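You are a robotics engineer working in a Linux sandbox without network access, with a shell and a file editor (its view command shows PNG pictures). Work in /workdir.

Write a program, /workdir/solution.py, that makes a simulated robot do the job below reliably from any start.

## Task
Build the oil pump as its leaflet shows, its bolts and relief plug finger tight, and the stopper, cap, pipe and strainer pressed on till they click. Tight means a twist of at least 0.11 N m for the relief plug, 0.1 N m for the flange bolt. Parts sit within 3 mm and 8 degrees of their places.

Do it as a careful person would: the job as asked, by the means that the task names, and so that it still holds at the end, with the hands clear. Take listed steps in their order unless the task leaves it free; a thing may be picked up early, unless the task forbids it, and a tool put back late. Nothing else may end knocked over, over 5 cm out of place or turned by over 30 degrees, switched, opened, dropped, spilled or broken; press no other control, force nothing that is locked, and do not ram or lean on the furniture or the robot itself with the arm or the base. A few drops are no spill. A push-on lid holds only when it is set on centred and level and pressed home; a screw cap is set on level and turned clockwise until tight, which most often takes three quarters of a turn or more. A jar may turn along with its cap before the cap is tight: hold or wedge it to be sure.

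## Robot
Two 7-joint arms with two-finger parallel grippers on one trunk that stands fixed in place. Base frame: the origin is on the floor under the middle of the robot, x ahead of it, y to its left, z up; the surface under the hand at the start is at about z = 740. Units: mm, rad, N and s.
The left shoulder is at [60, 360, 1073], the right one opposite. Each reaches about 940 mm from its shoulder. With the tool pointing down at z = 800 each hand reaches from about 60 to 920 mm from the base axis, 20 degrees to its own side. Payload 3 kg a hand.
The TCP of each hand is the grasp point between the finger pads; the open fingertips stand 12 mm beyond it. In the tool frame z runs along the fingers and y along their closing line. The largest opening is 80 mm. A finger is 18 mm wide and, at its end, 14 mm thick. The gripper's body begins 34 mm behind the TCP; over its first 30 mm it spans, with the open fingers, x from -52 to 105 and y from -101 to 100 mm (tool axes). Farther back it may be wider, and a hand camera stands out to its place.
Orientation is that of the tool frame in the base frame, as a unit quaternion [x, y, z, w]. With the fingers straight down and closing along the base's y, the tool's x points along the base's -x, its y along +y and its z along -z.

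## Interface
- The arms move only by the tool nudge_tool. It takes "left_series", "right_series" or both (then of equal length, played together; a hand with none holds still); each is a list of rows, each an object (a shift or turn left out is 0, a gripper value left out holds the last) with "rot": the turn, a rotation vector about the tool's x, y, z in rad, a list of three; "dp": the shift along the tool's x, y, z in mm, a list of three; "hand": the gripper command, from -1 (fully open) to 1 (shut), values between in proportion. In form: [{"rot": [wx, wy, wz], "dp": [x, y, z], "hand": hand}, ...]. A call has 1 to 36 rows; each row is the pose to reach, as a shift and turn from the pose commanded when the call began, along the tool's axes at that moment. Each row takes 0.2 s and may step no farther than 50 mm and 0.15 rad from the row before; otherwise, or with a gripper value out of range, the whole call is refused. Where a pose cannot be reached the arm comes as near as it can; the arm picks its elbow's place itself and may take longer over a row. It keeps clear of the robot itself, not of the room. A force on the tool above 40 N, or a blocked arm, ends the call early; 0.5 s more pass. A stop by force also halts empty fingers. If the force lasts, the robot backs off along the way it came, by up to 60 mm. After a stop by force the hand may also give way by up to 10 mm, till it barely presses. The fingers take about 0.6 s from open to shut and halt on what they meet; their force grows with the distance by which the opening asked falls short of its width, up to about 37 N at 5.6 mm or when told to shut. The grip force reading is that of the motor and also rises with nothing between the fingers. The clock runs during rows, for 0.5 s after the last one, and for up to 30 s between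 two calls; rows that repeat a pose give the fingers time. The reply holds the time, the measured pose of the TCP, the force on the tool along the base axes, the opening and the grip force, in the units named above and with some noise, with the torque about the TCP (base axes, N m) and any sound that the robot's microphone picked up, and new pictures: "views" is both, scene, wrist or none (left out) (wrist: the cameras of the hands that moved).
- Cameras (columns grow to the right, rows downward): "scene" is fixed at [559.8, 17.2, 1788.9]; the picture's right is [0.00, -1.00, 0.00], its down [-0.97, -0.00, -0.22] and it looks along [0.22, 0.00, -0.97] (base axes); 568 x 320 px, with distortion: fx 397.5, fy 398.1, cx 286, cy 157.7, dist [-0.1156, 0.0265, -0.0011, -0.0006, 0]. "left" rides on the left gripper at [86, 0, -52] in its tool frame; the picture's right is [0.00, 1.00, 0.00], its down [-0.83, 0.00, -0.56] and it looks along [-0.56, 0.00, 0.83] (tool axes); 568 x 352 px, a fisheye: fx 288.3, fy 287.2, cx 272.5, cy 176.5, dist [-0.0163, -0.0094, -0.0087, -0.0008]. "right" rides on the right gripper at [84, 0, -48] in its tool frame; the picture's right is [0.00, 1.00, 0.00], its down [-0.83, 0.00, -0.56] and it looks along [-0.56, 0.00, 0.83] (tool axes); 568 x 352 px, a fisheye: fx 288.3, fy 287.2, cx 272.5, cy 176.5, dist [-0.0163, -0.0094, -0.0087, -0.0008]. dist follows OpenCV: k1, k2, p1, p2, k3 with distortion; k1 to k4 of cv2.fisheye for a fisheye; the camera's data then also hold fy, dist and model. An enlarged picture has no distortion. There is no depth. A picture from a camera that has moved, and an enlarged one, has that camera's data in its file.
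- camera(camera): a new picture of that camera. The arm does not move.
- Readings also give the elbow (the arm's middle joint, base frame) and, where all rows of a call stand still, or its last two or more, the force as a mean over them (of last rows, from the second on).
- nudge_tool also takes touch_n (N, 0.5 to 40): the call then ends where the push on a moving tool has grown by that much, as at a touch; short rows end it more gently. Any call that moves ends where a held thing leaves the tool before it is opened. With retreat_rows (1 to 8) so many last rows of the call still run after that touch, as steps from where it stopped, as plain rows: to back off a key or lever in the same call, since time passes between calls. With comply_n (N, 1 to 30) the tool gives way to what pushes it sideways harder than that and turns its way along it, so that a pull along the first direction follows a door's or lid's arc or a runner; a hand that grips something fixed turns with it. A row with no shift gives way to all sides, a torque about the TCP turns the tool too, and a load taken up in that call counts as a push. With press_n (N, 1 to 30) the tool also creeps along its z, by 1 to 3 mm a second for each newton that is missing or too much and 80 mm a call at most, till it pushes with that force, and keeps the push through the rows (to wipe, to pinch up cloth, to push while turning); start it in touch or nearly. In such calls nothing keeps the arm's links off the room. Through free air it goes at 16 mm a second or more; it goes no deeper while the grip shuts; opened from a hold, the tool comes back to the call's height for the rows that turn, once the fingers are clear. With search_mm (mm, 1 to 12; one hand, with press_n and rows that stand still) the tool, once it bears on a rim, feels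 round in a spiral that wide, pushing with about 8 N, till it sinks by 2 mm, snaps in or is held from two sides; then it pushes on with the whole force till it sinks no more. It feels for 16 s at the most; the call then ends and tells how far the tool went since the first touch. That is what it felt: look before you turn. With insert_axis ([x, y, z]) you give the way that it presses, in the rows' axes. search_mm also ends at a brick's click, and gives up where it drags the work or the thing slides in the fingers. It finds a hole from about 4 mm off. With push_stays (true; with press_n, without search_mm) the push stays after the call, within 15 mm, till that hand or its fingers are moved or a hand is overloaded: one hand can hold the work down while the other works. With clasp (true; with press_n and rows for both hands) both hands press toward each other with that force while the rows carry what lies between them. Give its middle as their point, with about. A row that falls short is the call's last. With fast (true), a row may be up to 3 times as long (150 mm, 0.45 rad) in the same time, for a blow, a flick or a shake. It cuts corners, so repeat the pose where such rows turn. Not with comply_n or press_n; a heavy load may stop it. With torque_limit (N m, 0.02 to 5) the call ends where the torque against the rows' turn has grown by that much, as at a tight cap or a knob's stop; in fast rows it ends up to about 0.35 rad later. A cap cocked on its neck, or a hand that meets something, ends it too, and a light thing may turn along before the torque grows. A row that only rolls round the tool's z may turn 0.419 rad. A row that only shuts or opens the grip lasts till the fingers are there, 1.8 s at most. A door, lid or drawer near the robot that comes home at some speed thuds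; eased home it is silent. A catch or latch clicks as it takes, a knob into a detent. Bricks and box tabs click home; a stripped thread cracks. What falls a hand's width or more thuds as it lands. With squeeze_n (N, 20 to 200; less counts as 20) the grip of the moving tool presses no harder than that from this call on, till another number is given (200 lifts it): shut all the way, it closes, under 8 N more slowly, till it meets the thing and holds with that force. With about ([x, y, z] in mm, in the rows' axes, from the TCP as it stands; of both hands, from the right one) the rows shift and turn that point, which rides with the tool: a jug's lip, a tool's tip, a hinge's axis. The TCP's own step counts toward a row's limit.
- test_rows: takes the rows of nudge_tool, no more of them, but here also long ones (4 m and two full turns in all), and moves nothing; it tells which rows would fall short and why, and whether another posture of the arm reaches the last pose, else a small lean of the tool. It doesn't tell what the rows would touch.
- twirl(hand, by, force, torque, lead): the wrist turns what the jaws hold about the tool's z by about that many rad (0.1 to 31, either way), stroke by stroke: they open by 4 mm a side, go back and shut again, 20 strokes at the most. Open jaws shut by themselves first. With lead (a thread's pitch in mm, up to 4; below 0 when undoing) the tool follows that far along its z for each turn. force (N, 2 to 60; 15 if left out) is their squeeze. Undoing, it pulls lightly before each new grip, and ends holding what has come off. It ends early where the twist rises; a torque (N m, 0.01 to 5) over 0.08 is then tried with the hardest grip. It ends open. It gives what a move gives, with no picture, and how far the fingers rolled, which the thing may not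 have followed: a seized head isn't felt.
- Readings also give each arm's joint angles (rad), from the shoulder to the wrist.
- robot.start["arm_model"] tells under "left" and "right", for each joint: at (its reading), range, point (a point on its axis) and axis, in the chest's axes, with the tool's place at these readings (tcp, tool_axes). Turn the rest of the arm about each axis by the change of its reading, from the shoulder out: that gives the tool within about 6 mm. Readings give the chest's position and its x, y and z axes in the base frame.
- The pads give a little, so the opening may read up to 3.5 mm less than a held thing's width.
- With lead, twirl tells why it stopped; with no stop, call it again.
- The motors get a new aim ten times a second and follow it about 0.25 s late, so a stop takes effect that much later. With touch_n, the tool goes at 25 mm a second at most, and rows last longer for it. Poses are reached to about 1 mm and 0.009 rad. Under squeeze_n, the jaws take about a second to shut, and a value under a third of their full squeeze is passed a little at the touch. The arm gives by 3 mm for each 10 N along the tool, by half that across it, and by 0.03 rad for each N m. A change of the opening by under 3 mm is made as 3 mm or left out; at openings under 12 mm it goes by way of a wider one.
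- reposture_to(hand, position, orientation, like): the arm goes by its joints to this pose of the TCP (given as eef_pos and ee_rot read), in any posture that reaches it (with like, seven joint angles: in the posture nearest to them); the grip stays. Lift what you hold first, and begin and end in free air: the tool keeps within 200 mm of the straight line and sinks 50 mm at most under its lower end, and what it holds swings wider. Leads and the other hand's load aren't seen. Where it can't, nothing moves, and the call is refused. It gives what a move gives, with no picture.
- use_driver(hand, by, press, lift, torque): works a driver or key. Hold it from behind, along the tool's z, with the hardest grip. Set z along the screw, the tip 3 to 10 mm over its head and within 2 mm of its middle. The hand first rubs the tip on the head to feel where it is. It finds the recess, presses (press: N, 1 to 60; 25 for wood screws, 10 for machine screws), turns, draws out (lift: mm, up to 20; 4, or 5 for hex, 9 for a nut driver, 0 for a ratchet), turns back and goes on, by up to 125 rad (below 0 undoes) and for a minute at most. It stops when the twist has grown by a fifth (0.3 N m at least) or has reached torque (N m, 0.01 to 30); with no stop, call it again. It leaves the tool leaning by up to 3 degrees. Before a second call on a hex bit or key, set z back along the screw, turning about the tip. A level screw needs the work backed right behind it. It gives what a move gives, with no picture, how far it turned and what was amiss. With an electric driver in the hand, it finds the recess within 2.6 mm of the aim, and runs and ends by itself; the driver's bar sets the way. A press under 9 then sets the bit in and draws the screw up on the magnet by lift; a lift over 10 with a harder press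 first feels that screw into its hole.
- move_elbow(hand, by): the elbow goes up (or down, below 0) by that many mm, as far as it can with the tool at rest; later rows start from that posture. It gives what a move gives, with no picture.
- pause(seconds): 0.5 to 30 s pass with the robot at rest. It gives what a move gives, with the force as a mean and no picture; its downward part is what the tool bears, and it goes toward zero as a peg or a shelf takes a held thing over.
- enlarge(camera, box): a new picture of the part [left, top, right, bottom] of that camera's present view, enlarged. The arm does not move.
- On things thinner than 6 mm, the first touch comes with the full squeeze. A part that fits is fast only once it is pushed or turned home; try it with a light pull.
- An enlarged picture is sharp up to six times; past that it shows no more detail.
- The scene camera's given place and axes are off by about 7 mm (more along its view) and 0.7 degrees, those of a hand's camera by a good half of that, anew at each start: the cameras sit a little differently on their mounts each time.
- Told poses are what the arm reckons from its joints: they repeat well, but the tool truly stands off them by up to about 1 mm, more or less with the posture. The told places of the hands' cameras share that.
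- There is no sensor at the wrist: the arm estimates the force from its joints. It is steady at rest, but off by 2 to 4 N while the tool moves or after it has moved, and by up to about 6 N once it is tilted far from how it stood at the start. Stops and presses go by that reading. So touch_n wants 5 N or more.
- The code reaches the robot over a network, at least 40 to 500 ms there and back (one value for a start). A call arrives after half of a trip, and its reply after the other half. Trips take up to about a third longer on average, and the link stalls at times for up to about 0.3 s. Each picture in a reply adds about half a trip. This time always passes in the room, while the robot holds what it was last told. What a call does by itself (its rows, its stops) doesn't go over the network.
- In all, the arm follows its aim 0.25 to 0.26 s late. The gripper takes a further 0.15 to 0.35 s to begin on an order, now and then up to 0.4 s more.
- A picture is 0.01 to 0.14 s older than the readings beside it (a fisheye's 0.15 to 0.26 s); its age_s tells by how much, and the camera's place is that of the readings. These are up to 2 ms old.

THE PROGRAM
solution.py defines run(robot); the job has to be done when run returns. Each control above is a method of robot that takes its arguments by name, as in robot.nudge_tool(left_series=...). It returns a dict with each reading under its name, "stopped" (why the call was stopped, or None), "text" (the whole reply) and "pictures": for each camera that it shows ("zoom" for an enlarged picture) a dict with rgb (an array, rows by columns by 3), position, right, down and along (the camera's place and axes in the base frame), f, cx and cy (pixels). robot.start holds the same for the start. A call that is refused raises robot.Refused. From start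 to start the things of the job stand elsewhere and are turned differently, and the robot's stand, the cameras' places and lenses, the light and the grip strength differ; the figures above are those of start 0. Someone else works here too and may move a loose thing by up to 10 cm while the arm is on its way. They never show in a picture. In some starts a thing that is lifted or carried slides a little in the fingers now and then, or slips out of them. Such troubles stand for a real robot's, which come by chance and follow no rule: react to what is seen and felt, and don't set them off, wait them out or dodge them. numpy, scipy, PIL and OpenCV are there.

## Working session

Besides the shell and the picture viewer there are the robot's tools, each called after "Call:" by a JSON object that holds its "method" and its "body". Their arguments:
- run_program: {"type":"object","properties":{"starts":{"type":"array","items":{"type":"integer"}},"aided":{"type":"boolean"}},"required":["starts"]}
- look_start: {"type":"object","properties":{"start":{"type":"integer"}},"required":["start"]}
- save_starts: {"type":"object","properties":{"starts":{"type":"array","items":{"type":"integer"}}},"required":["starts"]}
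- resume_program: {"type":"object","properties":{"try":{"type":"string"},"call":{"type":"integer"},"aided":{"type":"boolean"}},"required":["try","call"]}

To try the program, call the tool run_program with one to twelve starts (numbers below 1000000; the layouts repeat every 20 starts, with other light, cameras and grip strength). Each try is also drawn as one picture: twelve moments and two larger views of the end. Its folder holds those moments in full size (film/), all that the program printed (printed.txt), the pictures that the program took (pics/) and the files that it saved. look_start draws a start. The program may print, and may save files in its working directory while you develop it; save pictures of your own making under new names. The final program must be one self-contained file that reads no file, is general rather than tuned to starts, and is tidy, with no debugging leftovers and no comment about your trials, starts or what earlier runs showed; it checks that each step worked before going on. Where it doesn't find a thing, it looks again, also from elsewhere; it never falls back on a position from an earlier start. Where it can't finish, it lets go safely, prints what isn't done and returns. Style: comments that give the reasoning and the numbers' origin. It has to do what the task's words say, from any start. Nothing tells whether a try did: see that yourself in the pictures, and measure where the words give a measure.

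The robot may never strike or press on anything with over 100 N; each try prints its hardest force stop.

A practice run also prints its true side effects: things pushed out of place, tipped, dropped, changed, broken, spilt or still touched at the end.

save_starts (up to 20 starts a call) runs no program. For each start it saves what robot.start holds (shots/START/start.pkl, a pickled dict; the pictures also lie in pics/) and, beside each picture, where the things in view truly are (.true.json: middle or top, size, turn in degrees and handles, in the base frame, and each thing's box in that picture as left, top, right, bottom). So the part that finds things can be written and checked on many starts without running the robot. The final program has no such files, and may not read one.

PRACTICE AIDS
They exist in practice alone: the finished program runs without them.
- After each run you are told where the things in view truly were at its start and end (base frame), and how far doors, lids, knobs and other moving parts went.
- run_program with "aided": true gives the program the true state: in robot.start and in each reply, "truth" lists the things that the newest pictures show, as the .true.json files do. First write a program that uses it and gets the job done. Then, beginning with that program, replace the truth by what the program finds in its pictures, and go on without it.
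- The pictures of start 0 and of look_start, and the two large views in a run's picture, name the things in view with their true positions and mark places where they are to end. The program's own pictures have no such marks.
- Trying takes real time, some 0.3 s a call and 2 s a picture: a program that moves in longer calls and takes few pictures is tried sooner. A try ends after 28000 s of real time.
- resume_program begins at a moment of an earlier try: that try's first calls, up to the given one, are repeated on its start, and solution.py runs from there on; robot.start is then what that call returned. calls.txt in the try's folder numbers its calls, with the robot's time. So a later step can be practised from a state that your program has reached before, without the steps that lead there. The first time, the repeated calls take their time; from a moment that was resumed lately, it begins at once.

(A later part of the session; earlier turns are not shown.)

Call:
{"method": "run_program", "body": {"starts": [133,134,135,136,137,138,139,140,141,142,143,144], "aided": true}}

```text
start 133: the program ran to its end; ended at 1324 s after 964 calls; force stops 0; side effects: none; picture: runs/033_start133/film.png
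truly, at the start (base frame, mm): long shafted gear middle [835.0, 239.0, 802.0], turned -90.0 degrees; short shafted gear middle [835.0, 317.0, 782.0], turned -90.0 degrees; dowel pin middle [775.0, 344.0, 770.0], turned -90.0 degrees; dowel pin middle [720.0, 344.0, 770.0], turned -90.0 degrees; relief plunger middle [775.0, 240.0, 771.0], turned -90.0 degrees; relief spring middle [775.0, 292.0, 771.0], turned -90.0 degrees; pump gasket middle [695.0, -168.0, 761.0], turned -90.0 degrees; pump cover middle [835.0, -168.0, 765.0], turned -90.0 degrees; shaft collar middle [850.0, -272.0, 757.0], turned -90.0 degrees; drive sprocket middle [780.0, -295.0, 757.0], turned -90.0 degrees; relief plug middle [775.0, 395.0, 770.0], turned -90.0 degrees; flange bolt middle [720.0, 240.0, 773.0], turned -90.0 degrees; flange bolt middle [720.0, 292.0, 773.0], turned -90.0 degrees; flange bolt middle [668.0, 240.0, 773.0], turned -90.0 degrees; flange bolt middle [668.0, 292.0, 773.0], turned -90.0 degrees; outlet stopper middle [720.0, 395.0, 768.0], turned -90.0 degrees
truly, at the end (base frame, mm): long shafted gear middle [780.0, 68.0, 816.0], turned -85.0 degrees; pump gasket middle [781.0, 50.0, 803.0], turned -90.0 degrees; pump cover middle [780.0, 50.0, 817.0], turned -90.0 degrees; shaft collar middle [780.0, 68.0, 835.0], turned -70.0 degrees; drive sprocket middle [780.0, 68.0, 845.0], turned -90.0 degrees; relief plug middle [780.0, -46.0, 832.0], turned -138.0 degrees; flange bolt middle [750.0, 98.0, 816.0], turned -50.0 degrees; flange bolt middle [720.0, 292.0, 773.0], turned -90.0 degrees; flange bolt middle [668.0, 240.0, 773.0], turned -90.0 degrees; flange bolt middle [810.0, 98.0, 816.0], turned -30.0 degrees; outlet stopper middle [818.0, 50.0, 823.0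], turned 40.0 degrees; retaining cap middle [780.0, 68.0, 858.0], turned -71.0 degrees; pick-up pipe middle [742.0, 50.0, 843.0], turned -110.0 degrees; oil strainer middle [742.0, 50.0, 881.0], turned -76.0 degrees; green kit board middle [750.0, 50.0, 753.0], turned -90.0 degrees; pump body middle [780.0, 28.0, 787.0], turned -90.0 degrees
Trying again: the dowel 1 slipped out of the fingers.
Trying again: the dowel 1 slipped out of the fingers.
Trying again: the dowel 1 had to be laid down for a better grip.
Trying again: the flange bolt 1 slipped out of the fingers.
Trying again: the flange bolt 3 slipped out of the fingers.
Trying again: the stopper slipped out of the fingers.
Trying again: the stopper slipped out of the fingers.
Trying again: the stopper slipped out of the fingers.
Trying again: the sprocket slipped out of the fingers.
Trying again: the strainer slipped out of the fingers.

start 134: the program ran to its end; ended at 1230 s after 903 calls; force stops 0; side effects: none; picture: runs/033_start134/film.png
truly, at the start (base frame, mm): long shafted gear middle [835.0, 239.0, 802.0], turned -90.0 degrees; short shafted gear middle [835.0, 317.0, 782.0], turned -90.0 degrees; dowel pin middle [775.0, 344.0, 770.0], turned -90.0 degrees; dowel pin middle [720.0, 344.0, 770.0], turned -90.0 degrees; relief plunger middle [775.0, 240.0, 771.0], turned -90.0 degrees; relief spring middle [775.0, 292.0, 771.0], turned -90.0 degrees; pump gasket middle [695.0, -168.0, 761.0], turned -90.0 degrees; pump cover middle [835.0, -168.0, 765.0], turned -90.0 degrees; shaft collar middle [850.0, -272.0, 757.0], turned -90.0 degrees; drive sprocket middle [780.0, -295.0, 757.0], turned -90.0 degrees; relief plug middle [775.0, 395.0, 770.0], turned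 -90.0 degrees; flange bolt middle [720.0, 240.0, 773.0], turned -90.0 degrees; flange bolt middle [720.0, 292.0, 773.0], turned -90.0 degrees; flange bolt middle [668.0, 240.0, 773.0], turned -90.0 degrees; flange bolt middle [668.0, 292.0, 773.0], turned -90.0 degrees; outlet stopper middle [720.0, 395.0, 768.0], turned -90.0 degrees
truly, at the end (base frame, mm): long shafted gear middle [780.0, 67.0, 816.0], turned -98.0 degrees; dowel pin middle [781.0, 101.0, 802.0], turned 180.0 degrees; dowel pin middle [780.0, -1.0, 802.0], turned -151.0 degrees; pump gasket middle [780.0, 49.0, 803.0], turned -90.0 degrees; pump cover middle [780.0, 50.0, 817.0], turned -90.0 degrees; shaft collar middle [780.0, 68.0, 835.0], turned 173.0 degrees; drive sprocket middle [781.0, 68.0, 845.0], turned -50.0 degrees; relief plug middle [780.0, -46.0, 832.0], turned -138.0 degrees; flange bolt middle [720.0, 240.0, 773.0], turned -92.0 degrees; flange bolt middle [720.0, 292.0, 773.0], turned -90.0 degrees; flange bolt middle [750.0, 2.0, 816.0], turned -136.0 degrees; flange bolt middle [810.0, 2.0, 816.0], turned -111.0 degrees; outlet stopper middle [818.0, 50.0, 823.0], turned -101.0 degrees; retaining cap middle [780.0, 68.0, 858.0], turned -69.0 degrees; pick-up pipe middle [742.0, 50.0, 843.0], turned -110.0 degrees; oil strainer middle [742.0, 50.0, 881.0], turned -71.0 degrees
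Trying again: the dowel 1 slipped out of the fingers.
Trying again: the relief plug slipped out of the fingers.
Trying again: the flange bolt 2 slipped out of the fingers.
Trying again: the flange bolt 4 slipped out of the fingers.
Trying again: the stopper slipped out of the fingers.
Trying again: the collar slipped out of the fingers.
Trying again: the collar slipped out of the fingers.
Trying again: the collar slipped out of the fingers.
Trying again: the sprocket slipped out of the fingers.

start 135: the program ran to its end; ended at 2112 s after 1599 calls; force stops 0; side effects: none; picture: runs/033_start135/film.png
truly, at the start (base frame, mm): long shafted gear middle [835.0, 239.0, 802.0], turned -90.0 degrees; short shafted gear middle [835.0, 317.0, 782.0], turned -90.0 degrees; dowel pin middle [775.0, 344.0, 770.0], turned -90.0 degrees; dowel pin middle [720.0, 344.0, 770.0], turned -90.0 degrees; relief plunger middle [775.0, 240.0, 771.0], turned -90.0 degrees; relief spring middle [775.0, 292.0, 771.0], turned -90.0 degrees; pump gasket middle [695.0, -168.0, 761.0], turned -90.0 degrees; pump cover middle [835.0, -168.0, 765.0], turned -90.0 degrees; shaft collar middle [850.0, -272.0, 757.0], turned -90.0 degrees; drive sprocket middle [780.0, -295.0, 757.0], turned -90.0 degrees; relief plug middle [775.0, 395.0, 770.0], turned -90.0 degrees; flange bolt middle [720.0, 240.0, 773.0], turned -90.0 degrees; flange bolt middle [720.0, 292.0, 773.0], turned -90.0 degrees; flange bolt middle [668.0, 240.0, 773.0], turned -90.0 degrees; flange bolt middle [668.0, 292.0, 773.0], turned -90.0 degrees; outlet stopper middle [720.0, 395.0, 768.0], turned -90.0 degrees
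truly, at the end (base frame, mm): long shafted gear middle [780.0, 67.0, 816.0], turned -93.0 degrees; short shafted gear middle [780.0, 31.0, 796.0], turned -90.0 degrees; dowel pin middle [780.0, -1.0, 802.0], turned 162.0 degrees; dowel pin middle [780.0, 101.0, 803.0], turned 180.0 degrees; relief spring middle [706.0, 67.0, 758.0], turned -7.0 degrees; pump gasket middle [780.0, 50.0, 803.0], turned -90.0 degrees; pump cover middle [780.0, 50.0, 817.0], turned -90.0 degrees; shaft collar middle [780.0, 68.0, 835.0], turned -111.0 degrees; drive sprocket middle [780.0, 68.0, 845.0], turned -90.0 degrees; relief plug middle [780.0, -46.0, 832.0], turned -137.0 degrees; flange bolt middle [720.0, 240.0, 773.0], turned -90.0 degrees; flange bolt middle [750.0, 98.0, 816.0], turned -110.0 degrees; flange bolt middle [668.0, 240.0, 773.0], turned -90.0 degrees; flange bolt middle [810.0, 98.0, 816.0], turned -90.0 degrees; outlet stopper middle [818.0, 50.0, 823.0], turned -100.0 degrees; retaining cap middle [780.0, 68.0, 858.0], turned -70.0 degrees
Trying again: the long gear slipped out of the fingers.
Trying again: the dowel 1 slipped out of the fingers.
Trying again: the dowel 1 slipped out of the fingers.
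Trying again: the dowel 1 had to be laid down for a better grip.
Trying again: the dowel 1 slipped out of the fingers.
Trying again: the dowel 1 slipped out of the fingers.
Trying again: the dowel 1 slipped out of the fingers.
Trying again: the dowel 1 slipped out of the fingers.
Trying again: the dowel 1 had to be laid down for a better grip.
Trying again: the relief plunger slipped out of the fingers.
Trying again: the relief plunger slipped out of the fingers.
Trying again: the relief spring slipped out of the fingers.
Trying again: the relief spring has been moved.
Trying again: the relief spring slipped out of the fingers.
FAILED relief spring dev limit
Trying again: the cover slipped out of the fingers.
Trying again: the cover had to be laid down for a better grip.
Trying again: the cover had to be laid down for a better grip.
Trying again: the cover had to be laid down for a better grip.
Trying again: the cover had to be laid down for a better grip.
Trying again: the collar slipped out of the fingers.
Trying again: the strainer slipped out of the fingers.
Trying again: the strainer slipped out of the fingers.

start 136: the program ran to its end; ended at 1361 s after 417 calls; force stops 0; side effects: none; picture: runs/033_start136/film.png
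truly, at the start (base frame, mm): long shafted gear middle [835.0, 239.0, 802.0], turned -90.0 degrees; short shafted gear middle [835.0, 317.0, 782.0], turned -90.0 degrees; dowel pin middle [775.0, 344.0, 770.0], turned -90.0 degrees; dowel pin middle [720.0, 344.0, 770.0], turned -90.0 degrees; relief plunger middle [775.0, 240.0, 771.0], turned -90.0 degrees; relief spring middle [775.0, 292.0, 771.0], turned -90.0 degrees; pump gasket middle [695.0, -168.0, 761.0], turned -90.0 degrees; pump cover middle [835.0, -168.0, 765.0], turned -90.0 degrees; shaft collar middle [850.0, -272.0, 757.0], turned -90.0 degrees; drive sprocket middle [780.0, -295.0, 757.0], turned -90.0 degrees; relief plug middle [775.0, 395.0, 770.0], turned -90.0 degrees; flange bolt middle [720.0, 240.0, 773.0], turned -90.0 degrees; flange bolt middle [720.0, 292.0, 773.0], turned -90.0 degrees; flange bolt middle [668.0, 240.0, 773.0], turned -90.0 degrees; flange bolt middle [668.0, 292.0, 773.0], turned -90.0 degrees; outlet stopper middle [720.0, 395.0, 768.0], turned -90.0 degrees
truly, at the end (base frame, mm): long shafted gear middle [835.0, 239.0, 802.0], turned -90.0 degrees; short shafted gear middle [835.0, 172.0, 776.0], turned 98.0 degrees; dowel pin middle [775.0, 344.0, 770.0], turned -90.0 degrees; dowel pin middle [720.0, 344.0, 770.0], turned -90.0 degrees; relief plunger middle [775.0, 240.0, 771.0], turned -90.0 degrees; relief spring middle [775.0, 292.0, 771.0], turned -90.0 degrees; pump gasket middle [695.0, -168.0, 761.0], turned -90.0 degrees; pump cover middle [835.0, -168.0, 765.0], turned -90.0 degrees; shaft collar middle [850.0, -272.0, 757.0], turned -90.0 degrees; drive sprocket middle [780.0, -295.0, 757.0], turned -90.0 degrees; relief plug middle [775.0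, 395.0, 770.0], turned -90.0 degrees; flange bolt middle [720.0, 240.0, 773.0], turned -90.0 degrees; flange bolt middle [720.0, 292.0, 773.0], turned -90.0 degrees; flange bolt middle [668.0, 240.0, 773.0], turned -90.0 degrees; flange bolt middle [668.0, 292.0, 773.0], turned -90.0 degrees; outlet stopper middle [720.0, 395.0, 768.0], turned -90.0 degrees
Trying again: the short gear slipped out of the fingers.
Trying again: the short gear slipped out of the fingers.
FAILED short gear dev limit

start 137: the program ran to its end; ended at 3189 s after 1686 calls; force stops 0; side effects: none; picture: runs/033_start137/film.png
truly, at the start (base frame, mm): long shafted gear middle [835.0, 239.0, 802.0], turned -90.0 degrees; short shafted gear middle [835.0, 317.0, 782.0], turned -90.0 degrees; dowel pin middle [775.0, 344.0, 770.0], turned -90.0 degrees; dowel pin middle [720.0, 344.0, 770.0], turned -90.0 degrees; relief plunger middle [775.0, 240.0, 771.0], turned -90.0 degrees; relief spring middle [775.0, 292.0, 771.0], turned -90.0 degrees; pump gasket middle [695.0, -168.0, 761.0], turned -90.0 degrees; pump cover middle [835.0, -168.0, 765.0], turned -90.0 degrees; shaft collar middle [850.0, -272.0, 757.0], turned -90.0 degrees; drive sprocket middle [780.0, -295.0, 757.0], turned -90.0 degrees; relief plug middle [775.0, 395.0, 770.0], turned -90.0 degrees; flange bolt middle [720.0, 240.0, 773.0], turned -90.0 degrees; flange bolt middle [720.0, 292.0, 773.0], turned -90.0 degrees; flange bolt middle [668.0, 240.0, 773.0], turned -90.0 degrees; flange bolt middle [668.0, 292.0, 773.0], turned -90.0 degrees; outlet stopper middle [720.0, 395.0, 768.0], turned -90.0 degrees
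truly, at the end (base frame, mm): long shafted gear middle [780.0, 69.0, 816.0], turned 119.0 degrees; dowel pin middle [780.0, 101.0, 803.0], turned -175.0 degrees; pump gasket middle [780.0, 50.0, 803.0], turned -90.0 degrees; pump cover middle [780.0, 50.0, 817.0], turned -90.0 degrees; shaft collar middle [805.0, -53.0, 767.0], turned -91.0 degrees; drive sprocket middle [780.0, 68.0, 835.0], turned -47.0 degrees; relief plug middle [780.0, -46.0, 832.0], turned -98.0 degrees; flange bolt middle [720.0, 240.0, 773.0], turned -73.0 degrees; flange bolt middle [750.0, 98.0, 816.0], turned -111.0 degrees; flange bolt middle [668.0, 240.0, 773.0], turned -90.0 degrees; flange bolt middle [810.0, 98.0, 816.0], turned -30.0 degrees; outlet stopper middle [818.0, 50.0, 823.0], turned -100.0 degrees; retaining cap middle [850.0, -326.0, 759.0], turned -90.0 degrees; pick-up pipe middle [835.0, 395.0, 791.0], turned -90.0 degrees; oil strainer middle [690.0, -295.0, 764.0], turned -90.0 degrees; green kit board middle [750.0, 50.0, 753.0], turned -90.0 degrees
Trying again: the long gear slipped out of the fingers.
Trying again: the long gear had to be laid down for a better grip.
Trying again: the long gear had to be laid down for a better grip.
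Trying again: the long gear had to be laid down for a better grip.
Trying again: the long gear had to be laid down for a better grip.
Trying again: the dowel 1 slipped out of the fingers.
Trying again: the relief plug slipped out of the fingers.
Trying again: the cover slipped out of the fingers.
Trying again: the cover slipped out of the fingers.
Trying again: the cover had to be laid down for a better grip.
Trying again: the flange bolt 3 slipped out of the fingers.
Trying again: the collar slipped out of the fingers.
Trying again: the collar slipped out of the fingers.
Trying again: the collar lies where no hand can take it.
FAILED collar dev limit
Trying again: the sprocket slipped out of the fingers.
Trying again: the sprocket slipped out of the fingers.
Trying again: the sprocket isn't in its seat.
Trying again: the sprocket isn't in its seat.
Trying again: the sprocket isn't in its seat.
Trying again: the sprocket slipped out of the fingers.
Trying again: the sprocket isn't in its seat.
Trying again: the sprocket isn't in its seat.
FAILED sprocket dev limit
FAILED cap enough
FAILED pipe enough
FAILED strainer enough

start 138: the program ran to its end; ended at 1719 s after 1024 calls; force stops 0; side effects: none; picture: runs/033_start138/film.png
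truly, at the start (base frame, mm): long shafted gear middle [835.0, 239.0, 802.0], turned -90.0 degrees; short shafted gear middle [835.0, 317.0, 782.0], turned -90.0 degrees; dowel pin middle [775.0, 344.0, 770.0], turned -90.0 degrees; dowel pin middle [720.0, 344.0, 770.0], turned -90.0 degrees; relief plunger middle [775.0, 240.0, 771.0], turned -90.0 degrees; relief spring middle [775.0, 292.0, 771.0], turned -90.0 degrees; pump gasket middle [695.0, -168.0, 761.0], turned -90.0 degrees; pump cover middle [835.0, -168.0, 765.0], turned -90.0 degrees; shaft collar middle [850.0, -272.0, 757.0], turned -90.0 degrees; drive sprocket middle [780.0, -295.0, 757.0], turned -90.0 degrees; relief plug middle [775.0, 395.0, 770.0], turned -90.0 degrees; flange bolt middle [720.0, 240.0, 773.0], turned -90.0 degrees; flange bolt middle [720.0, 292.0, 773.0], turned -90.0 degrees; flange bolt middle [668.0, 240.0, 773.0], turned -90.0 degrees; flange bolt middle [668.0, 292.0, 773.0], turned -90.0 degrees; outlet stopper middle [720.0, 395.0, 768.0], turned -90.0 degrees
truly, at the end (base frame, mm): dowel pin middle [780.0, -1.0, 802.0], turned -150.0 degrees; dowel pin middle [780.0, 101.0, 802.0], turned -175.0 degrees; pump gasket middle [780.0, 50.0, 803.0], turned -90.0 degrees; pump cover middle [780.0, 50.0, 817.0], turned -90.0 degrees; shaft collar middle [780.0, 68.0, 835.0], turned -76.0 degrees; drive sprocket middle [780.0, 68.0, 845.0], turned -90.0 degrees; relief plug middle [780.0, -46.0, 832.0], turned -138.0 degrees; flange bolt middle [810.0, 2.0, 816.0], turned 28.0 degrees; flange bolt middle [720.0, 292.0, 773.0], turned -90.0 degrees; flange bolt middle [750.0, 2.0, 816.0], turned -80.0 degrees; flange bolt middle [668.0, 292.0, 773.0], turned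 -90.0 degrees; outlet stopper middle [818.0, 50.0, 823.0], turned -137.0 degrees; retaining cap middle [780.0, 68.0, 858.0], turned -72.0 degrees; pick-up pipe middle [742.0, 50.0, 843.0], turned 21.0 degrees; oil strainer middle [742.0, 50.0, 881.0], turned -75.0 degrees; green kit board middle [750.0, 50.0, 753.0], turned -90.0 degrees
Trying again: the gasket slipped out of the fingers.
Trying again: the gasket had to be laid down for a better grip.
Trying again: the cover slipped out of the fingers.
Trying again: the cover slipped out of the fingers.
Trying again: the cover had to be laid down for a better grip.
Trying again: the flange bolt 2 slipped out of the fingers.
Trying again: the flange bolt 2 had to be laid down for a better grip.
Trying again: the stopper slipped out of the fingers.
Trying again: the stopper slipped out of the fingers.
Trying again: the collar slipped out of the fingers.
Trying again: the cap has been moved.
Trying again: the pipe slipped out of the fingers.
Trying again: the pipe slipped out of the fingers.
Trying again: the strainer slipped out of the fingers.

start 139: the program ran to its end; ended at 2045 s after 1326 calls; force stops 0; side effects: none; picture: runs/033_start139/film.png
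truly, at the start (base frame, mm): long shafted gear middle [835.0, 240.0, 802.0], turned -90.0 degrees; short shafted gear middle [835.0, 318.0, 782.0], turned -90.0 degrees; dowel pin middle [775.0, 344.0, 770.0], turned -90.0 degrees; dowel pin middle [720.0, 344.0, 770.0], turned -90.0 degrees; relief plunger middle [775.0, 240.0, 771.0], turned -90.0 degrees; relief spring middle [775.0, 292.0, 771.0], turned -90.0 degrees; pump gasket middle [695.0, -168.0, 761.0], turned -90.0 degrees; pump cover middle [835.0, -168.0, 765.0], turned -90.0 degrees; shaft collar middle [850.0, -272.0, 757.0], turned -90.0 degrees; drive sprocket middle [780.0, -295.0, 757.0], turned -90.0 degrees; relief plug middle [775.0, 395.0, 770.0], turned -90.0 degrees; flange bolt middle [720.0, 240.0, 773.0], turned -90.0 degrees; flange bolt middle [720.0, 292.0, 773.0], turned -90.0 degrees; flange bolt middle [668.0, 240.0, 773.0], turned -90.0 degrees; flange bolt middle [668.0, 292.0, 773.0], turned -90.0 degrees; outlet stopper middle [720.0, 395.0, 768.0], turned -90.0 degrees
truly, at the end (base frame, mm): pump gasket middle [780.0, 50.0, 803.0], turned -90.0 degrees; pump cover middle [780.0, 50.0, 817.0], turned -90.0 degrees; shaft collar middle [780.0, 68.0, 835.0], turned -70.0 degrees; drive sprocket middle [780.0, 68.0, 845.0], turned -90.0 degrees; relief plug middle [780.0, -46.0, 832.0], turned -138.0 degrees; flange bolt middle [810.0, 98.0, 816.0], turned -30.0 degrees; flange bolt middle [720.0, 292.0, 773.0], turned -90.0 degrees; flange bolt middle [668.0, 240.0, 773.0], turned -90.0 degrees; flange bolt middle [750.0, 98.0, 816.0], turned -50.0 degrees; outlet stopper middle [818.0, 50.0, 823.0], turned -101.0 degrees; retaining cap middle [780.0, 68.0, 858.0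], turned -101.0 degrees; pick-up pipe middle [742.0, 50.0, 843.0], turned -111.0 degrees; oil strainer middle [683.0, -105.0, 764.0], turned -61.0 degrees; green kit board middle [750.0, 50.0, 753.0], turned -90.0 degrees; pump body middle [780.0, 28.0, 787.0], turned -90.0 degrees
Trying again: the dowel 1 slipped out of the fingers.
Trying again: the dowel 1 had to be laid down for a better grip.
Trying again: the dowel 1 slipped out of the fingers.
Trying again: the dowel 2 slipped out of the fingers.
Trying again: the relief plunger slipped out of the fingers.
Trying again: the relief plunger slipped out of the fingers.
Trying again: the relief plug slipped out of the fingers.
Trying again: the flange bolt 1 slipped out of the fingers.
Trying again: the flange bolt 1 slipped out of the fingers.
Trying again: the flange bolt 3 slipped out of the fingers.
Trying again: the sprocket slipped out of the fingers.
Trying again: the cap slipped out of the fingers.
Trying again: the strainer slipped out of the fingers.
Trying again: the strainer slipped out of the fingers.
Trying again: the strainer slipped out of the fingers.
FAILED strainer dev limit

start 140: the program ran to its end; ended at 1599 s after 1102 calls; force stops 0; side effects: none; picture: runs/033_start140/film.png
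truly, at the start (base frame, mm): long shafted gear middle [835.0, 240.0, 802.0], turned -90.0 degrees; short shafted gear middle [835.0, 318.0, 782.0], turned -90.0 degrees; dowel pin middle [775.0, 344.0, 770.0], turned -90.0 degrees; dowel pin middle [720.0, 344.0, 770.0], turned -90.0 degrees; relief plunger middle [775.0, 240.0, 771.0], turned -90.0 degrees; relief spring middle [775.0, 292.0, 771.0], turned -90.0 degrees; pump gasket middle [695.0, -168.0, 761.0], turned -90.0 degrees; pump cover middle [835.0, -168.0, 765.0], turned -90.0 degrees; shaft collar middle [850.0, -272.0, 757.0], turned -90.0 degrees; drive sprocket middle [780.0, -295.0, 757.0], turned -90.0 degrees; relief plug middle [775.0, 395.0, 770.0], turned -90.0 degrees; flange bolt middle [720.0, 240.0, 773.0], turned -90.0 degrees; flange bolt middle [720.0, 292.0, 773.0], turned -90.0 degrees; flange bolt middle [668.0, 240.0, 773.0], turned -90.0 degrees; flange bolt middle [668.0, 292.0, 773.0], turned -90.0 degrees; outlet stopper middle [720.0, 395.0, 768.0], turned -90.0 degrees
truly, at the end (base frame, mm): long shafted gear middle [780.0, 67.0, 816.0], turned -93.0 degrees; dowel pin middle [780.0, -1.0, 802.0], turned -150.0 degrees; dowel pin middle [780.0, 101.0, 803.0], turned 149.0 degrees; pump gasket middle [780.0, 50.0, 803.0], turned -90.0 degrees; pump cover middle [780.0, 50.0, 817.0], turned -90.0 degrees; shaft collar middle [780.0, 68.0, 835.0], turned -70.0 degrees; drive sprocket middle [780.0, 68.0, 845.0], turned -71.0 degrees; relief plug middle [780.0, -46.0, 832.0], turned -143.0 degrees; flange bolt middle [720.0, 240.0, 773.0], turned -90.0 degrees; flange bolt middle [810.0, 2.0, 816.0], turned -110.0 degrees; flange bolt middle [750.0, 2.0, 816.0],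 turned -80.0 degrees; flange bolt middle [668.0, 292.0, 773.0], turned -90.0 degrees; outlet stopper middle [818.0, 50.0, 823.0], turned -96.0 degrees; retaining cap middle [780.0, 68.0, 858.0], turned -70.0 degrees; pick-up pipe middle [742.0, 50.0, 843.0], turned -109.0 degrees; oil strainer middle [742.0, 50.0, 881.0], turned -70.0 degrees
Trying again: the dowel 2 slipped out of the fingers.
Trying again: the relief plunger slipped out of the fingers.
Trying again: the relief spring slipped out of the fingers.
Trying again: the relief spring slipped out of the fingers.
Trying again: the gasket slipped out of the fingers.
Trying again: the gasket slipped out of the fingers.
Trying again: the gasket slipped out of the fingers.
Trying again: the gasket had to be laid down for a better grip.
Trying again: the gasket slipped out of the fingers.
Trying again: the gasket had to be laid down for a better grip.
Trying again: the cover slipped out of the fingers.
Trying again: the cover had to be laid down for a better grip.
Trying again: the flange bolt 4 slipped out of the fingers.
Trying again: the stopper slipped out of the fingers.
Trying again: the sprocket slipped out of the fingers.

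start 141: the program ran to its end; ended at 1877 s after 1204 calls; force stops 0; side effects: none; picture: runs/033_start141/film.png
truly, at the start (base frame, mm): long shafted gear middle [835.0, 239.0, 802.0], turned -90.0 degrees; short shafted gear middle [835.0, 317.0, 782.0], turned -90.0 degrees; dowel pin middle [775.0, 344.0, 770.0], turned -90.0 degrees; dowel pin middle [720.0, 344.0, 770.0], turned -90.0 degrees; relief plunger middle [775.0, 240.0, 771.0], turned -90.0 degrees; relief spring middle [775.0, 292.0, 771.0], turned -90.0 degrees; pump gasket middle [695.0, -168.0, 761.0], turned -90.0 degrees; pump cover middle [835.0, -168.0, 765.0], turned -90.0 degrees; shaft collar middle [850.0, -272.0, 757.0], turned -90.0 degrees; drive sprocket middle [780.0, -295.0, 757.0], turned -90.0 degrees; relief plug middle [775.0, 395.0, 770.0], turned -90.0 degrees; flange bolt middle [720.0, 240.0, 773.0], turned -90.0 degrees; flange bolt middle [720.0, 292.0, 773.0], turned -90.0 degrees; flange bolt middle [668.0, 240.0, 773.0], turned -90.0 degrees; flange bolt middle [668.0, 292.0, 773.0], turned -90.0 degrees; outlet stopper middle [720.0, 395.0, 768.0], turned -90.0 degrees
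truly, at the end (base frame, mm): dowel pin middle [780.0, 101.0, 802.0], turned 133.0 degrees; dowel pin middle [780.0, -1.0, 803.0], turned -59.0 degrees; pump gasket middle [780.0, 50.0, 803.0], turned -90.0 degrees; pump cover middle [780.0, 50.0, 817.0], turned -90.0 degrees; shaft collar middle [780.0, 68.0, 835.0], turned -75.0 degrees; drive sprocket middle [780.0, 68.0, 845.0], turned -90.0 degrees; relief plug middle [780.0, -46.0, 832.0], turned -138.0 degrees; flange bolt middle [810.0, 98.0, 816.0], turned -171.0 degrees; flange bolt middle [720.0, 292.0, 773.0], turned -90.0 degrees; flange bolt middle [668.0, 240.0, 773.0], turned -90.0 degrees; flange bolt middle [750.0, 98.0, 816.0], turned -115.0 degrees; outlet stopper middle [818.0, 50.0, 823.0], turned -101.0 degrees; retaining cap middle [780.0, 68.0, 858.0], turned -73.0 degrees; pick-up pipe middle [742.0, 50.0, 843.0], turned -102.0 degrees; oil strainer middle [742.0, 50.0, 881.0], turned -67.0 degrees; green kit board middle [750.0, 50.0, 753.0], turned -90.0 degrees
Trying again: the dowel 1 slipped out of the fingers.
Trying again: the dowel 2 slipped out of the fingers.
Trying again: the relief plunger slipped out of the fingers.
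Trying again: the relief plunger had to be laid down for a better grip.
Trying again: the relief spring slipped out of the fingers.
Trying again: the gasket slipped out of the fingers.
Trying again: the gasket slipped out of the fingers.
Trying again: the gasket slipped out of the fingers.
Trying again: the gasket had to be laid down for a better grip.
Trying again: the flange bolt 3 slipped out of the fingers.
Trying again: the flange bolt 3 had to be laid down for a better grip.
Trying again: the flange bolt 3 had to be laid down for a better grip.
Trying again: the collar slipped out of the fingers.
Trying again: the sprocket slipped out of the fingers.
Trying again: the cap slipped out of the fingers.
Trying again: the pipe slipped out of the fingers.
Trying again: the strainer slipped out of the fingers.

start 142: the program ran to its end; ended at 2106 s after 1303 calls; force stops 0; side effects: none; picture: runs/033_start142/film.png
truly, at the start (base frame, mm): long shafted gear middle [835.0, 239.0, 802.0], turned -90.0 degrees; short shafted gear middle [835.0, 317.0, 782.0], turned -90.0 degrees; dowel pin middle [775.0, 344.0, 770.0], turned -90.0 degrees; dowel pin middle [720.0, 344.0, 770.0], turned -90.0 degrees; relief plunger middle [775.0, 240.0, 771.0], turned -90.0 degrees; relief spring middle [775.0, 292.0, 771.0], turned -90.0 degrees; pump gasket middle [695.0, -168.0, 761.0], turned -90.0 degrees; pump cover middle [835.0, -168.0, 765.0], turned -90.0 degrees; shaft collar middle [850.0, -272.0, 757.0], turned -90.0 degrees; drive sprocket middle [780.0, -295.0, 757.0], turned -90.0 degrees; relief plug middle [775.0, 395.0, 770.0], turned -90.0 degrees; flange bolt middle [720.0, 240.0, 773.0], turned -90.0 degrees; flange bolt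 middle [720.0, 292.0, 773.0], turned -90.0 degrees; flange bolt middle [668.0, 240.0, 773.0], turned -90.0 degrees; flange bolt middle [668.0, 292.0, 773.0], turned -90.0 degrees; outlet stopper middle [720.0, 395.0, 768.0], turned -90.0 degrees
truly, at the end (base frame, mm): dowel pin middle [780.0, -1.0, 803.0], turned -150.0 degrees; dowel pin middle [780.0, 101.0, 803.0], turned -175.0 degrees; pump gasket middle [780.0, 50.0, 803.0], turned -90.0 degrees; pump cover middle [780.0, 49.0, 817.0], turned -90.0 degrees; shaft collar middle [781.0, 68.0, 835.0], turned -70.0 degrees; drive sprocket middle [781.0, 67.0, 845.0], turned -90.0 degrees; relief plug middle [780.0, -47.0, 832.0], turned -28.0 degrees; flange bolt middle [810.0, 1.0, 816.0], turned -20.0 degrees; flange bolt middle [720.0, 292.0, 773.0], turned -90.0 degrees; flange bolt middle [750.0, 2.0, 816.0], turned -80.0 degrees; flange bolt middle [668.0, 292.0, 773.0], turned -90.0 degrees; outlet stopper middle [818.0, 49.0, 823.0], turned -102.0 degrees; retaining cap middle [781.0, 68.0, 858.0], turned -91.0 degrees; pick-up pipe middle [742.0, 50.0, 843.0], turned -92.0 degrees; oil strainer middle [742.0, 50.0, 881.0], turned -76.0 degrees; green kit board middle [750.0, 50.0, 753.0], turned -90.0 degrees
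Trying again: the short gear slipped out of the fingers.
Trying again: the relief plunger slipped out of the fingers.
Trying again: the relief spring slipped out of the fingers.
Trying again: the relief spring had to be laid down for a better grip.
Trying again: the relief plug slipped out of the fingers.
Trying again: the cover slipped out of the fingers.
Trying again: the cover slipped out of the fingers.
Trying again: the cover slipped out of the fingers.
Trying again: the cover had to be laid down for a better grip.
Trying again: the flange bolt 2 slipped out of the fingers.
Trying again: the flange bolt 2 had to be laid down for a better grip.
Trying again: the cap slipped out of the fingers.
Trying again: the cap slipped out of the fingers.
Trying again: the pipe slipped out of the fingers.
Trying again: the pipe slipped out of the fingers.
Trying again: the strainer slipped out of the fingers.

start 143: the program ran to its end; ended at 1277 s after 1013 calls; force stops 0; side effects: none; picture: runs/033_start143/film.png
truly, at the start (base frame, mm): long shafted gear middle [835.0, 240.0, 802.0], turned -90.0 degrees; short shafted gear middle [835.0, 318.0, 782.0], turned -90.0 degrees; dowel pin middle [775.0, 344.0, 770.0], turned -90.0 degrees; dowel pin middle [720.0, 344.0, 770.0], turned -90.0 degrees; relief plunger middle [775.0, 240.0, 771.0], turned -90.0 degrees; relief spring middle [775.0, 292.0, 771.0], turned -90.0 degrees; pump gasket middle [695.0, -168.0, 761.0], turned -90.0 degrees; pump cover middle [835.0, -168.0, 765.0], turned -90.0 degrees; shaft collar middle [850.0, -272.0, 757.0], turned -90.0 degrees; drive sprocket middle [780.0, -295.0, 757.0], turned -90.0 degrees; relief plug middle [775.0, 395.0, 770.0], turned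 -90.0 degrees; flange bolt middle [720.0, 240.0, 773.0], turned -90.0 degrees; flange bolt middle [720.0, 292.0, 773.0], turned -90.0 degrees; flange bolt middle [668.0, 240.0, 773.0], turned -90.0 degrees; flange bolt middle [668.0, 292.0, 773.0], turned -90.0 degrees; outlet stopper middle [720.0, 395.0, 768.0], turned -90.0 degrees
truly, at the end (base frame, mm): dowel pin middle [780.0, 101.0, 803.0], turned -175.0 degrees; dowel pin middle [780.0, -1.0, 802.0], turned -150.0 degrees; pump gasket middle [780.0, 50.0, 803.0], turned -90.0 degrees; pump cover middle [780.0, 50.0, 817.0], turned -90.0 degrees; shaft collar middle [780.0, 68.0, 835.0], turned -79.0 degrees; drive sprocket middle [780.0, 68.0, 845.0], turned -90.0 degrees; relief plug middle [780.0, -46.0, 832.0], turned -138.0 degrees; flange bolt middle [720.0, 240.0, 773.0], turned -90.0 degrees; flange bolt middle [810.0, 98.0, 816.0], turned 30.0 degrees; flange bolt middle [668.0, 240.0, 773.0], turned -90.0 degrees; flange bolt middle [750.0, 98.0, 816.0], turned -115.0 degrees; outlet stopper middle [818.0, 50.0, 823.0], turned -101.0 degrees; retaining cap middle [780.0, 68.0, 858.0], turned -85.0 degrees; pick-up pipe middle [742.0, 50.0, 843.0], turned -109.0 degrees; oil strainer middle [742.0, 50.0, 881.0], turned -16.0 degrees; green kit board middle [750.0, 50.0, 753.0], turned -90.0 degrees
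Trying again: the dowel 1 slipped out of the fingers.
Trying again: the relief plunger slipped out of the fingers.
Trying again: the relief plunger slipped out of the fingers.
Trying again: the relief plunger slipped out of the fingers.
Trying again: the relief plunger had to be laid down for a better grip.
Trying again: the relief spring slipped out of the fingers.
Trying again: the flange bolt 1 slipped out of the fingers.
Trying again: the flange bolt 3 slipped out of the fingers.
Trying again: the stopper slipped out of the fingers.
Trying again: the collar slipped out of the fingers.
Trying again: the cap slipped out of the fingers.
Trying again: the pipe slipped out of the fingers.
Trying again: the strainer slipped out of the fingers.

start 144: the program ran to its end; ended at 2772 s after 1445 calls; force stops 0; side effects: none; picture: runs/033_start144/film.png
truly, at the start (base frame, mm): long shafted gear middle [835.0, 239.0, 802.0], turned -90.0 degrees; short shafted gear middle [835.0, 317.0, 782.0], turned -90.0 degrees; dowel pin middle [775.0, 344.0, 770.0], turned -90.0 degrees; dowel pin middle [720.0, 344.0, 770.0], turned -90.0 degrees; relief plunger middle [775.0, 240.0, 771.0], turned -90.0 degrees; relief spring middle [775.0, 292.0, 771.0], turned -90.0 degrees; pump gasket middle [695.0, -168.0, 761.0], turned -90.0 degrees; pump cover middle [835.0, -168.0, 765.0], turned -90.0 degrees; shaft collar middle [850.0, -272.0, 757.0], turned -90.0 degrees; drive sprocket middle [780.0, -295.0, 757.0], turned -90.0 degrees; relief plug middle [775.0, 395.0, 770.0], turned -90.0 degrees; flange bolt middle [720.0, 240.0, 773.0], turned -90.0 degrees; flange bolt middle [720.0, 292.0, 773.0], turned -90.0 degrees; flange bolt middle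 [668.0, 240.0, 773.0], turned -90.0 degrees; flange bolt middle [668.0, 292.0, 773.0], turned -90.0 degrees; outlet stopper middle [720.0, 395.0, 768.0], turned -90.0 degrees
truly, at the end (base frame, mm): dowel pin middle [781.0, 101.0, 802.0], turned -13.0 degrees; dowel pin middle [781.0, -1.0, 802.0], turned -95.0 degrees; pump gasket middle [781.0, 50.0, 803.0], turned -90.0 degrees; pump cover middle [781.0, 50.0, 817.0], turned -90.0 degrees; shaft collar middle [781.0, 68.0, 835.0], turned -112.0 degrees; drive sprocket middle [780.0, 68.0, 845.0], turned -90.0 degrees; relief plug middle [781.0, -46.0, 832.0], turned -138.0 degrees; flange bolt middle [811.0, 2.0, 816.0], turned -99.0 degrees; flange bolt middle [720.0, 292.0, 773.0], turned -90.0 degrees; flange bolt middle [751.0, 2.0, 816.0], turned -59.0 degrees; flange bolt middle [668.0, 292.0, 773.0], turned -90.0 degrees; outlet stopper middle [819.0, 50.0, 823.0], turned -100.0 degrees; retaining cap middle [781.0, 68.0, 858.0], turned -96.0 degrees; pick-up pipe middle [743.0, 50.0, 843.0], turned -108.0 degrees; oil strainer middle [743.0, 50.0, 881.0], turned -69.0 degrees; green kit board middle [750.0, 50.0, 753.0], turned -90.0 degrees
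Trying again: the long gear slipped out of the fingers.
Trying again: the long gear slipped out of the fingers.
Trying again: the dowel 1 slipped out of the fingers.
Trying again: the dowel 2 slipped out of the fingers.
Trying again: the dowel 2 slipped out of the fingers.
Trying again: the dowel 2 had to be laid down for a better grip.
Trying again: the relief plunger slipped out of the fingers.
Trying again: the relief plunger had to be laid down for a better grip.
Trying again: the relief plunger slipped out of the fingers.
Trying again: the relief plunger had to be laid down for a better grip.
Trying again: the cover slipped out of the fingers.
Trying again: the flange bolt 2 slipped out of the fingers.
Trying again: the flange bolt 2 had to be laid down for a better grip.
Trying again: the flange bolt 2 had to be laid down for a better grip.
Trying again: the flange bolt 4 slipped out of the fingers.
Trying again: the fingers met something at the flange bolt 4.
Trying again: the flange bolt 4 had to be laid down for a better grip.
Trying again: the collar slipped out of the fingers.
Trying again: the sprocket slipped out of the fingers.
Trying again: the cap slipped out of the fingers.
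Trying again: the pipe slipped out of the fingers.
```

```bash
cd /workdir; cat runs/033_*/out.txt | grep -c "slipped out"; show(){ awk -v a="$2" -v b="$3" '$0~a{f=1} f{print} f&&$0~b{exit}' runs/033_start$1/out.txt | grep -v "lower\|glance\|  grip\|  both\|  pump" | cut -c1-175; }; echo == 135; show 135 "relief spring plan" "FAILED"; echo == 136; show 136 "short gear plan" "FAILED"
```

```text
134
== 135
[658 1788s] relief spring plan 0 left -10.0 15 [0.  0.  5.9] 8.0 12 True [  0. -96.  31.] -30 15.0
[670 1807s] INJECT relief spring 12 13 [-95.   13.8  26.4]
[672 1809s] LOST the relief spring slipped out of the fingers [-95.5  13.8  43.7]
[693 1848s]   examined 0.45 [-95.5  13.8 -28.5] 0.0 0.44 [-91.5  36.7 -42.3] 90.0 79.31 True T[ 0.7  3.2 -1.2] 90 -10.0
[699 1861s]   examined 0.4 [-94.9  19.  -44. ] 92.78 0.46 [-93.7  18.9 -44.5] 90.0 -102.21 True T[-1.7 -1.5  0.9] 90 -10.0
[741 1984s]   examined 0.56 [-89.4  47.3 -30. ] 44.54 0.44 [-90.7  37.8 -43.9] 90.0 80.31 True T[-0.3  2.2  0.3] 90 -10.0
[747 1998s]   examined 0.46 [-88.9  51.5 -26.5] 0.0 0.53 [-91.1  38.5 -43.3] 90.0 80.56 True T[ 0.1  1.4 -0.3] 90 -10.0
[825 2166s] relief spring plan 0 left -9.44 0 [0.  0.  6.1] 5.94 23.0 False [-107.8  111.9  -43.3] -99.44 0
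[830 2174s] LOST the relief spring has been moved [-94.9  15.8 -43.3]
[851 2209s]   examined 0.45 [-94.9  15.8 -28.5] 0.0 0.44 [-94.6  17.6 -43. ] 90.0 -100.27 True T[-0.4 -0.3 -0.6] 90 -10.0
[857 2221s]   examined 0.28 [-92.7  39.9 -44. ] 93.78 0.44 [-91.1  38.9 -42.6] 90.0 78.59 True T[ 0.5  1.  -1. ] 90 -10.0
[899 2300s]   examined 0.65 [-89.6  47.4 -30. ] 38.11 0.44 [-95.4  25.8 -38.8] 26.54 154.01 True T[-2.2  5.1  5.5] 90 -10.0
[905 2312s]   examined 0.45 [-89.1  51.5 -26.5] 0.0 0.53 [-91.   38.4 -43.6] 90.0 80.3 True T[ 0.   1.6 -0. ] 90 -10.0
[983 2422s] relief spring plan 0 right 154.01 -25 [0.  0.  5.7] 9.0 12 True [  0. -96.  31.] 30 1.54
[999 2453s] LOST the relief spring slipped out of the fingers [-95.1  23.5 -28.6]
[1008 2463s] FAILED relief spring r):
== 136
[77 215s] short gear plan 0 left -29.81 4 [ 0.   0.  -4.4] 17.0 12 True [  0. -18.  20.] -30.0 4.0
[87 232s] INJECT short gear 13 20 [ 8.2 26.4 62.5]
[89 234s] LOST the short gear slipped out of the fingers [ 7.8 25.8 92. ]
[110 409s]   examined 0.45 [ 7.8 25.8 35.8] 0.0 0.12 [13.2 34.2 45. ] 32.31 -8.72 True T[ 32.4  97.8 -51.9] 90 73.0
[118 496s]   examined 0.39 [ 13.7 -91.5  38.3] 36.0 0.32 [-16.4 -73.   24.4] 72.44 -90.03 True T[ 48.3 182.5 -45.4] 90 73.0
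[124 574s]   examined 0.37 [ -1.6 -44.   41.8] 42.0 0.18 [ 21.7 -23.3  25.8] 56.23 -10.96 True T[ 31.3 153.4 -40.2] 90 73.0
[132 657s]   examined 0.31 [  67.8 -184.1    2.3] 32.47 0.29 [  89.  -213.5  -25.9] 70.59 0.55 True T[-32.7 347.9   5.8] 90 73.0
[155 874s]   examined 0.34 [ 13.8 146.2 -38. ] 93.08 0.67 [  7.4 142.  -28.7] 90.0 162.38 True T[ 0.  -0.1 -0.1] 90 73.0
[155 875s] short gear plan 0 left -197.62 -45 [0.  0.  8.3] 6.55 12 True [  0. -18.  20.] 10.1 45.0
[166 903s] INJECT short gear 1 8 [ 11.4 140.3 118.6]
[172 912s] LOST the short gear slipped out of the fingers [ -0.1 -18.2  59.9]
[178 920s]   gauge short gear 0.11 0.13 18.46 -9.96 0.0 T[ 55.  140.1 -18.4] 35 98.0
[196 1076s]   examined 0.65 [ 42.4 129.6  -8.2] 35.65 0.54 [ 42.5 126.   -3.8] 32.31 162.61 True T[-0.7  0.3 -0.1] 35 98.0
[202 1140s]   examined 0.45 [ -0.1 -18.2  35.8] 0.0 0.23 [ 38.3 -16.3  37.1] 42.32 -11.78 True T[ 33.7 134.9 -43.8] 35 98.0
[229 1374s]   examined 0.22 [-27.7  73.7  26.9] 65.83 0.19 [-28.1  37.1  12.6] 57.29 -11.96 True T[104.3  80.5 -24.4] 35 98.0
[251 1557s]   examined 0.49 [33.5  5.5 42.3] 41.35 0.3 [ 22.1 -25.3  59.1] 23.34 -6.38 True T[ 43.  146.3 -61.2] 35 98.0
[259 1612s]   examined 0.48 [ 63.   54.2 -45.7] 138.67 0.33 [ 88.4  90.8 -44.2] 141.73 -179.9 True T[-49.4  31.2  -1.8] 35 98.0
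[265 1679s]   examined 0.45 [-175.2  -63.7  -38. ] 91.85 0.19 [-165.   -58.   -49.4] 90.0 -90.97 True T[219.5 154.3  23.7] 35 98.0
[273 1767s]   examined 0.43 [  30.3 -283.1   -9.1] 55.84 0.26 [  51.8 -296.5  -29. ] 53.08 -90.0 True T[  3.1 397.9  18.8] 35 98.0
[294 1905s]   examined 0.5 [ 14.8 -80.8  -7.7] 132.81 0.3 [ 25.3 -30.3  -8.3] 135.72 168.31 True T[ 12.  156.  -35.9] 35 98.0
[300 1998s]   examined 0.44 [-18.2 -80.7  -7.7] 132.78 0.27 [-11.3 -42.1  10.8] 67.77 89.97 True T[ 66.3 188.1 -26.8] 35 98.0
[311 2077s]   examined 0.22 [-165.6   46.4  -38. ] 91.52 0.34 [-140.1  -18.7  -34.4] 54.16 0.03 True T[216.  140.7  23.8] 35 98.0
[329 2264s]   examined 0.49 [ 94.9 278.6   6.3] 41.67 0.29 [ 78.1 314.7 -25.8] 133.1 -179.93 True T[ -42.  -192.6  -17.6] 35 98.0
[356 2411s]   examined 0.45 [  3.5 -35.1  41.8] 34.13 0.3 [-20.8 -66.   28.8] 58.57 -89.91 True T[ 75.8 166.  -41.1] 35 98.0
[362 2450s]   examined 0.43 [134.5 -25.1 -21.1] 56.59 0.36 [108.1 -30.2  -8.5] 37.3 0.01 True T[-37.5 152.3   3.3] 35 98.0
[368 2487s]   examined 0.34 [-22.7 -35.1  41.8] 34.12 0.18 [-14.3  -4.1  22.7] 69.83 11.51 True T[ 93.  131.  -39.5] 35 98.0
[374 2532s]   examined 0.3 [-27.9  78.4  -7.7] 132.37 0.26 [-64.7  37.2  -6.6] 124.33 168.19 True T[ 98.8  89.3 -33.7] 35 98.0
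[394 2643s]   examined 0.44 [  30.7 -154.6   -9.1] 54.46 0.26 [  37.7 -137.1  -38. ] 72.64 90.62 True T[ 17.  283.9  19.9] 35 98.0
[400 2694s]   examined 0.42 [ -10.4 -258.1  -43.7] 127.43 0.28 [   2.3 -250.2  -61.5] 127.5 -168.09 False T[ 32.7 368.1  20.1] 35 98.0
[406 2739s]   examined 0.4 [  73.2 -251.5  -39.7] 134.86 0.34 [  90.  -249.7  -55. ] 136.96 168.25 True T[-52.2 375.4  10.4] 35 98.0
[412 2798s]   examined 0.31 [ 136.7 -251.9   -1.1] 66.1 0.37 [ 111.5 -303.3    1.6] 48.93 0.12 True T[-37.  425.5 -10.4] 35 98.0
[415 2810s] FAILED short gear r):
```

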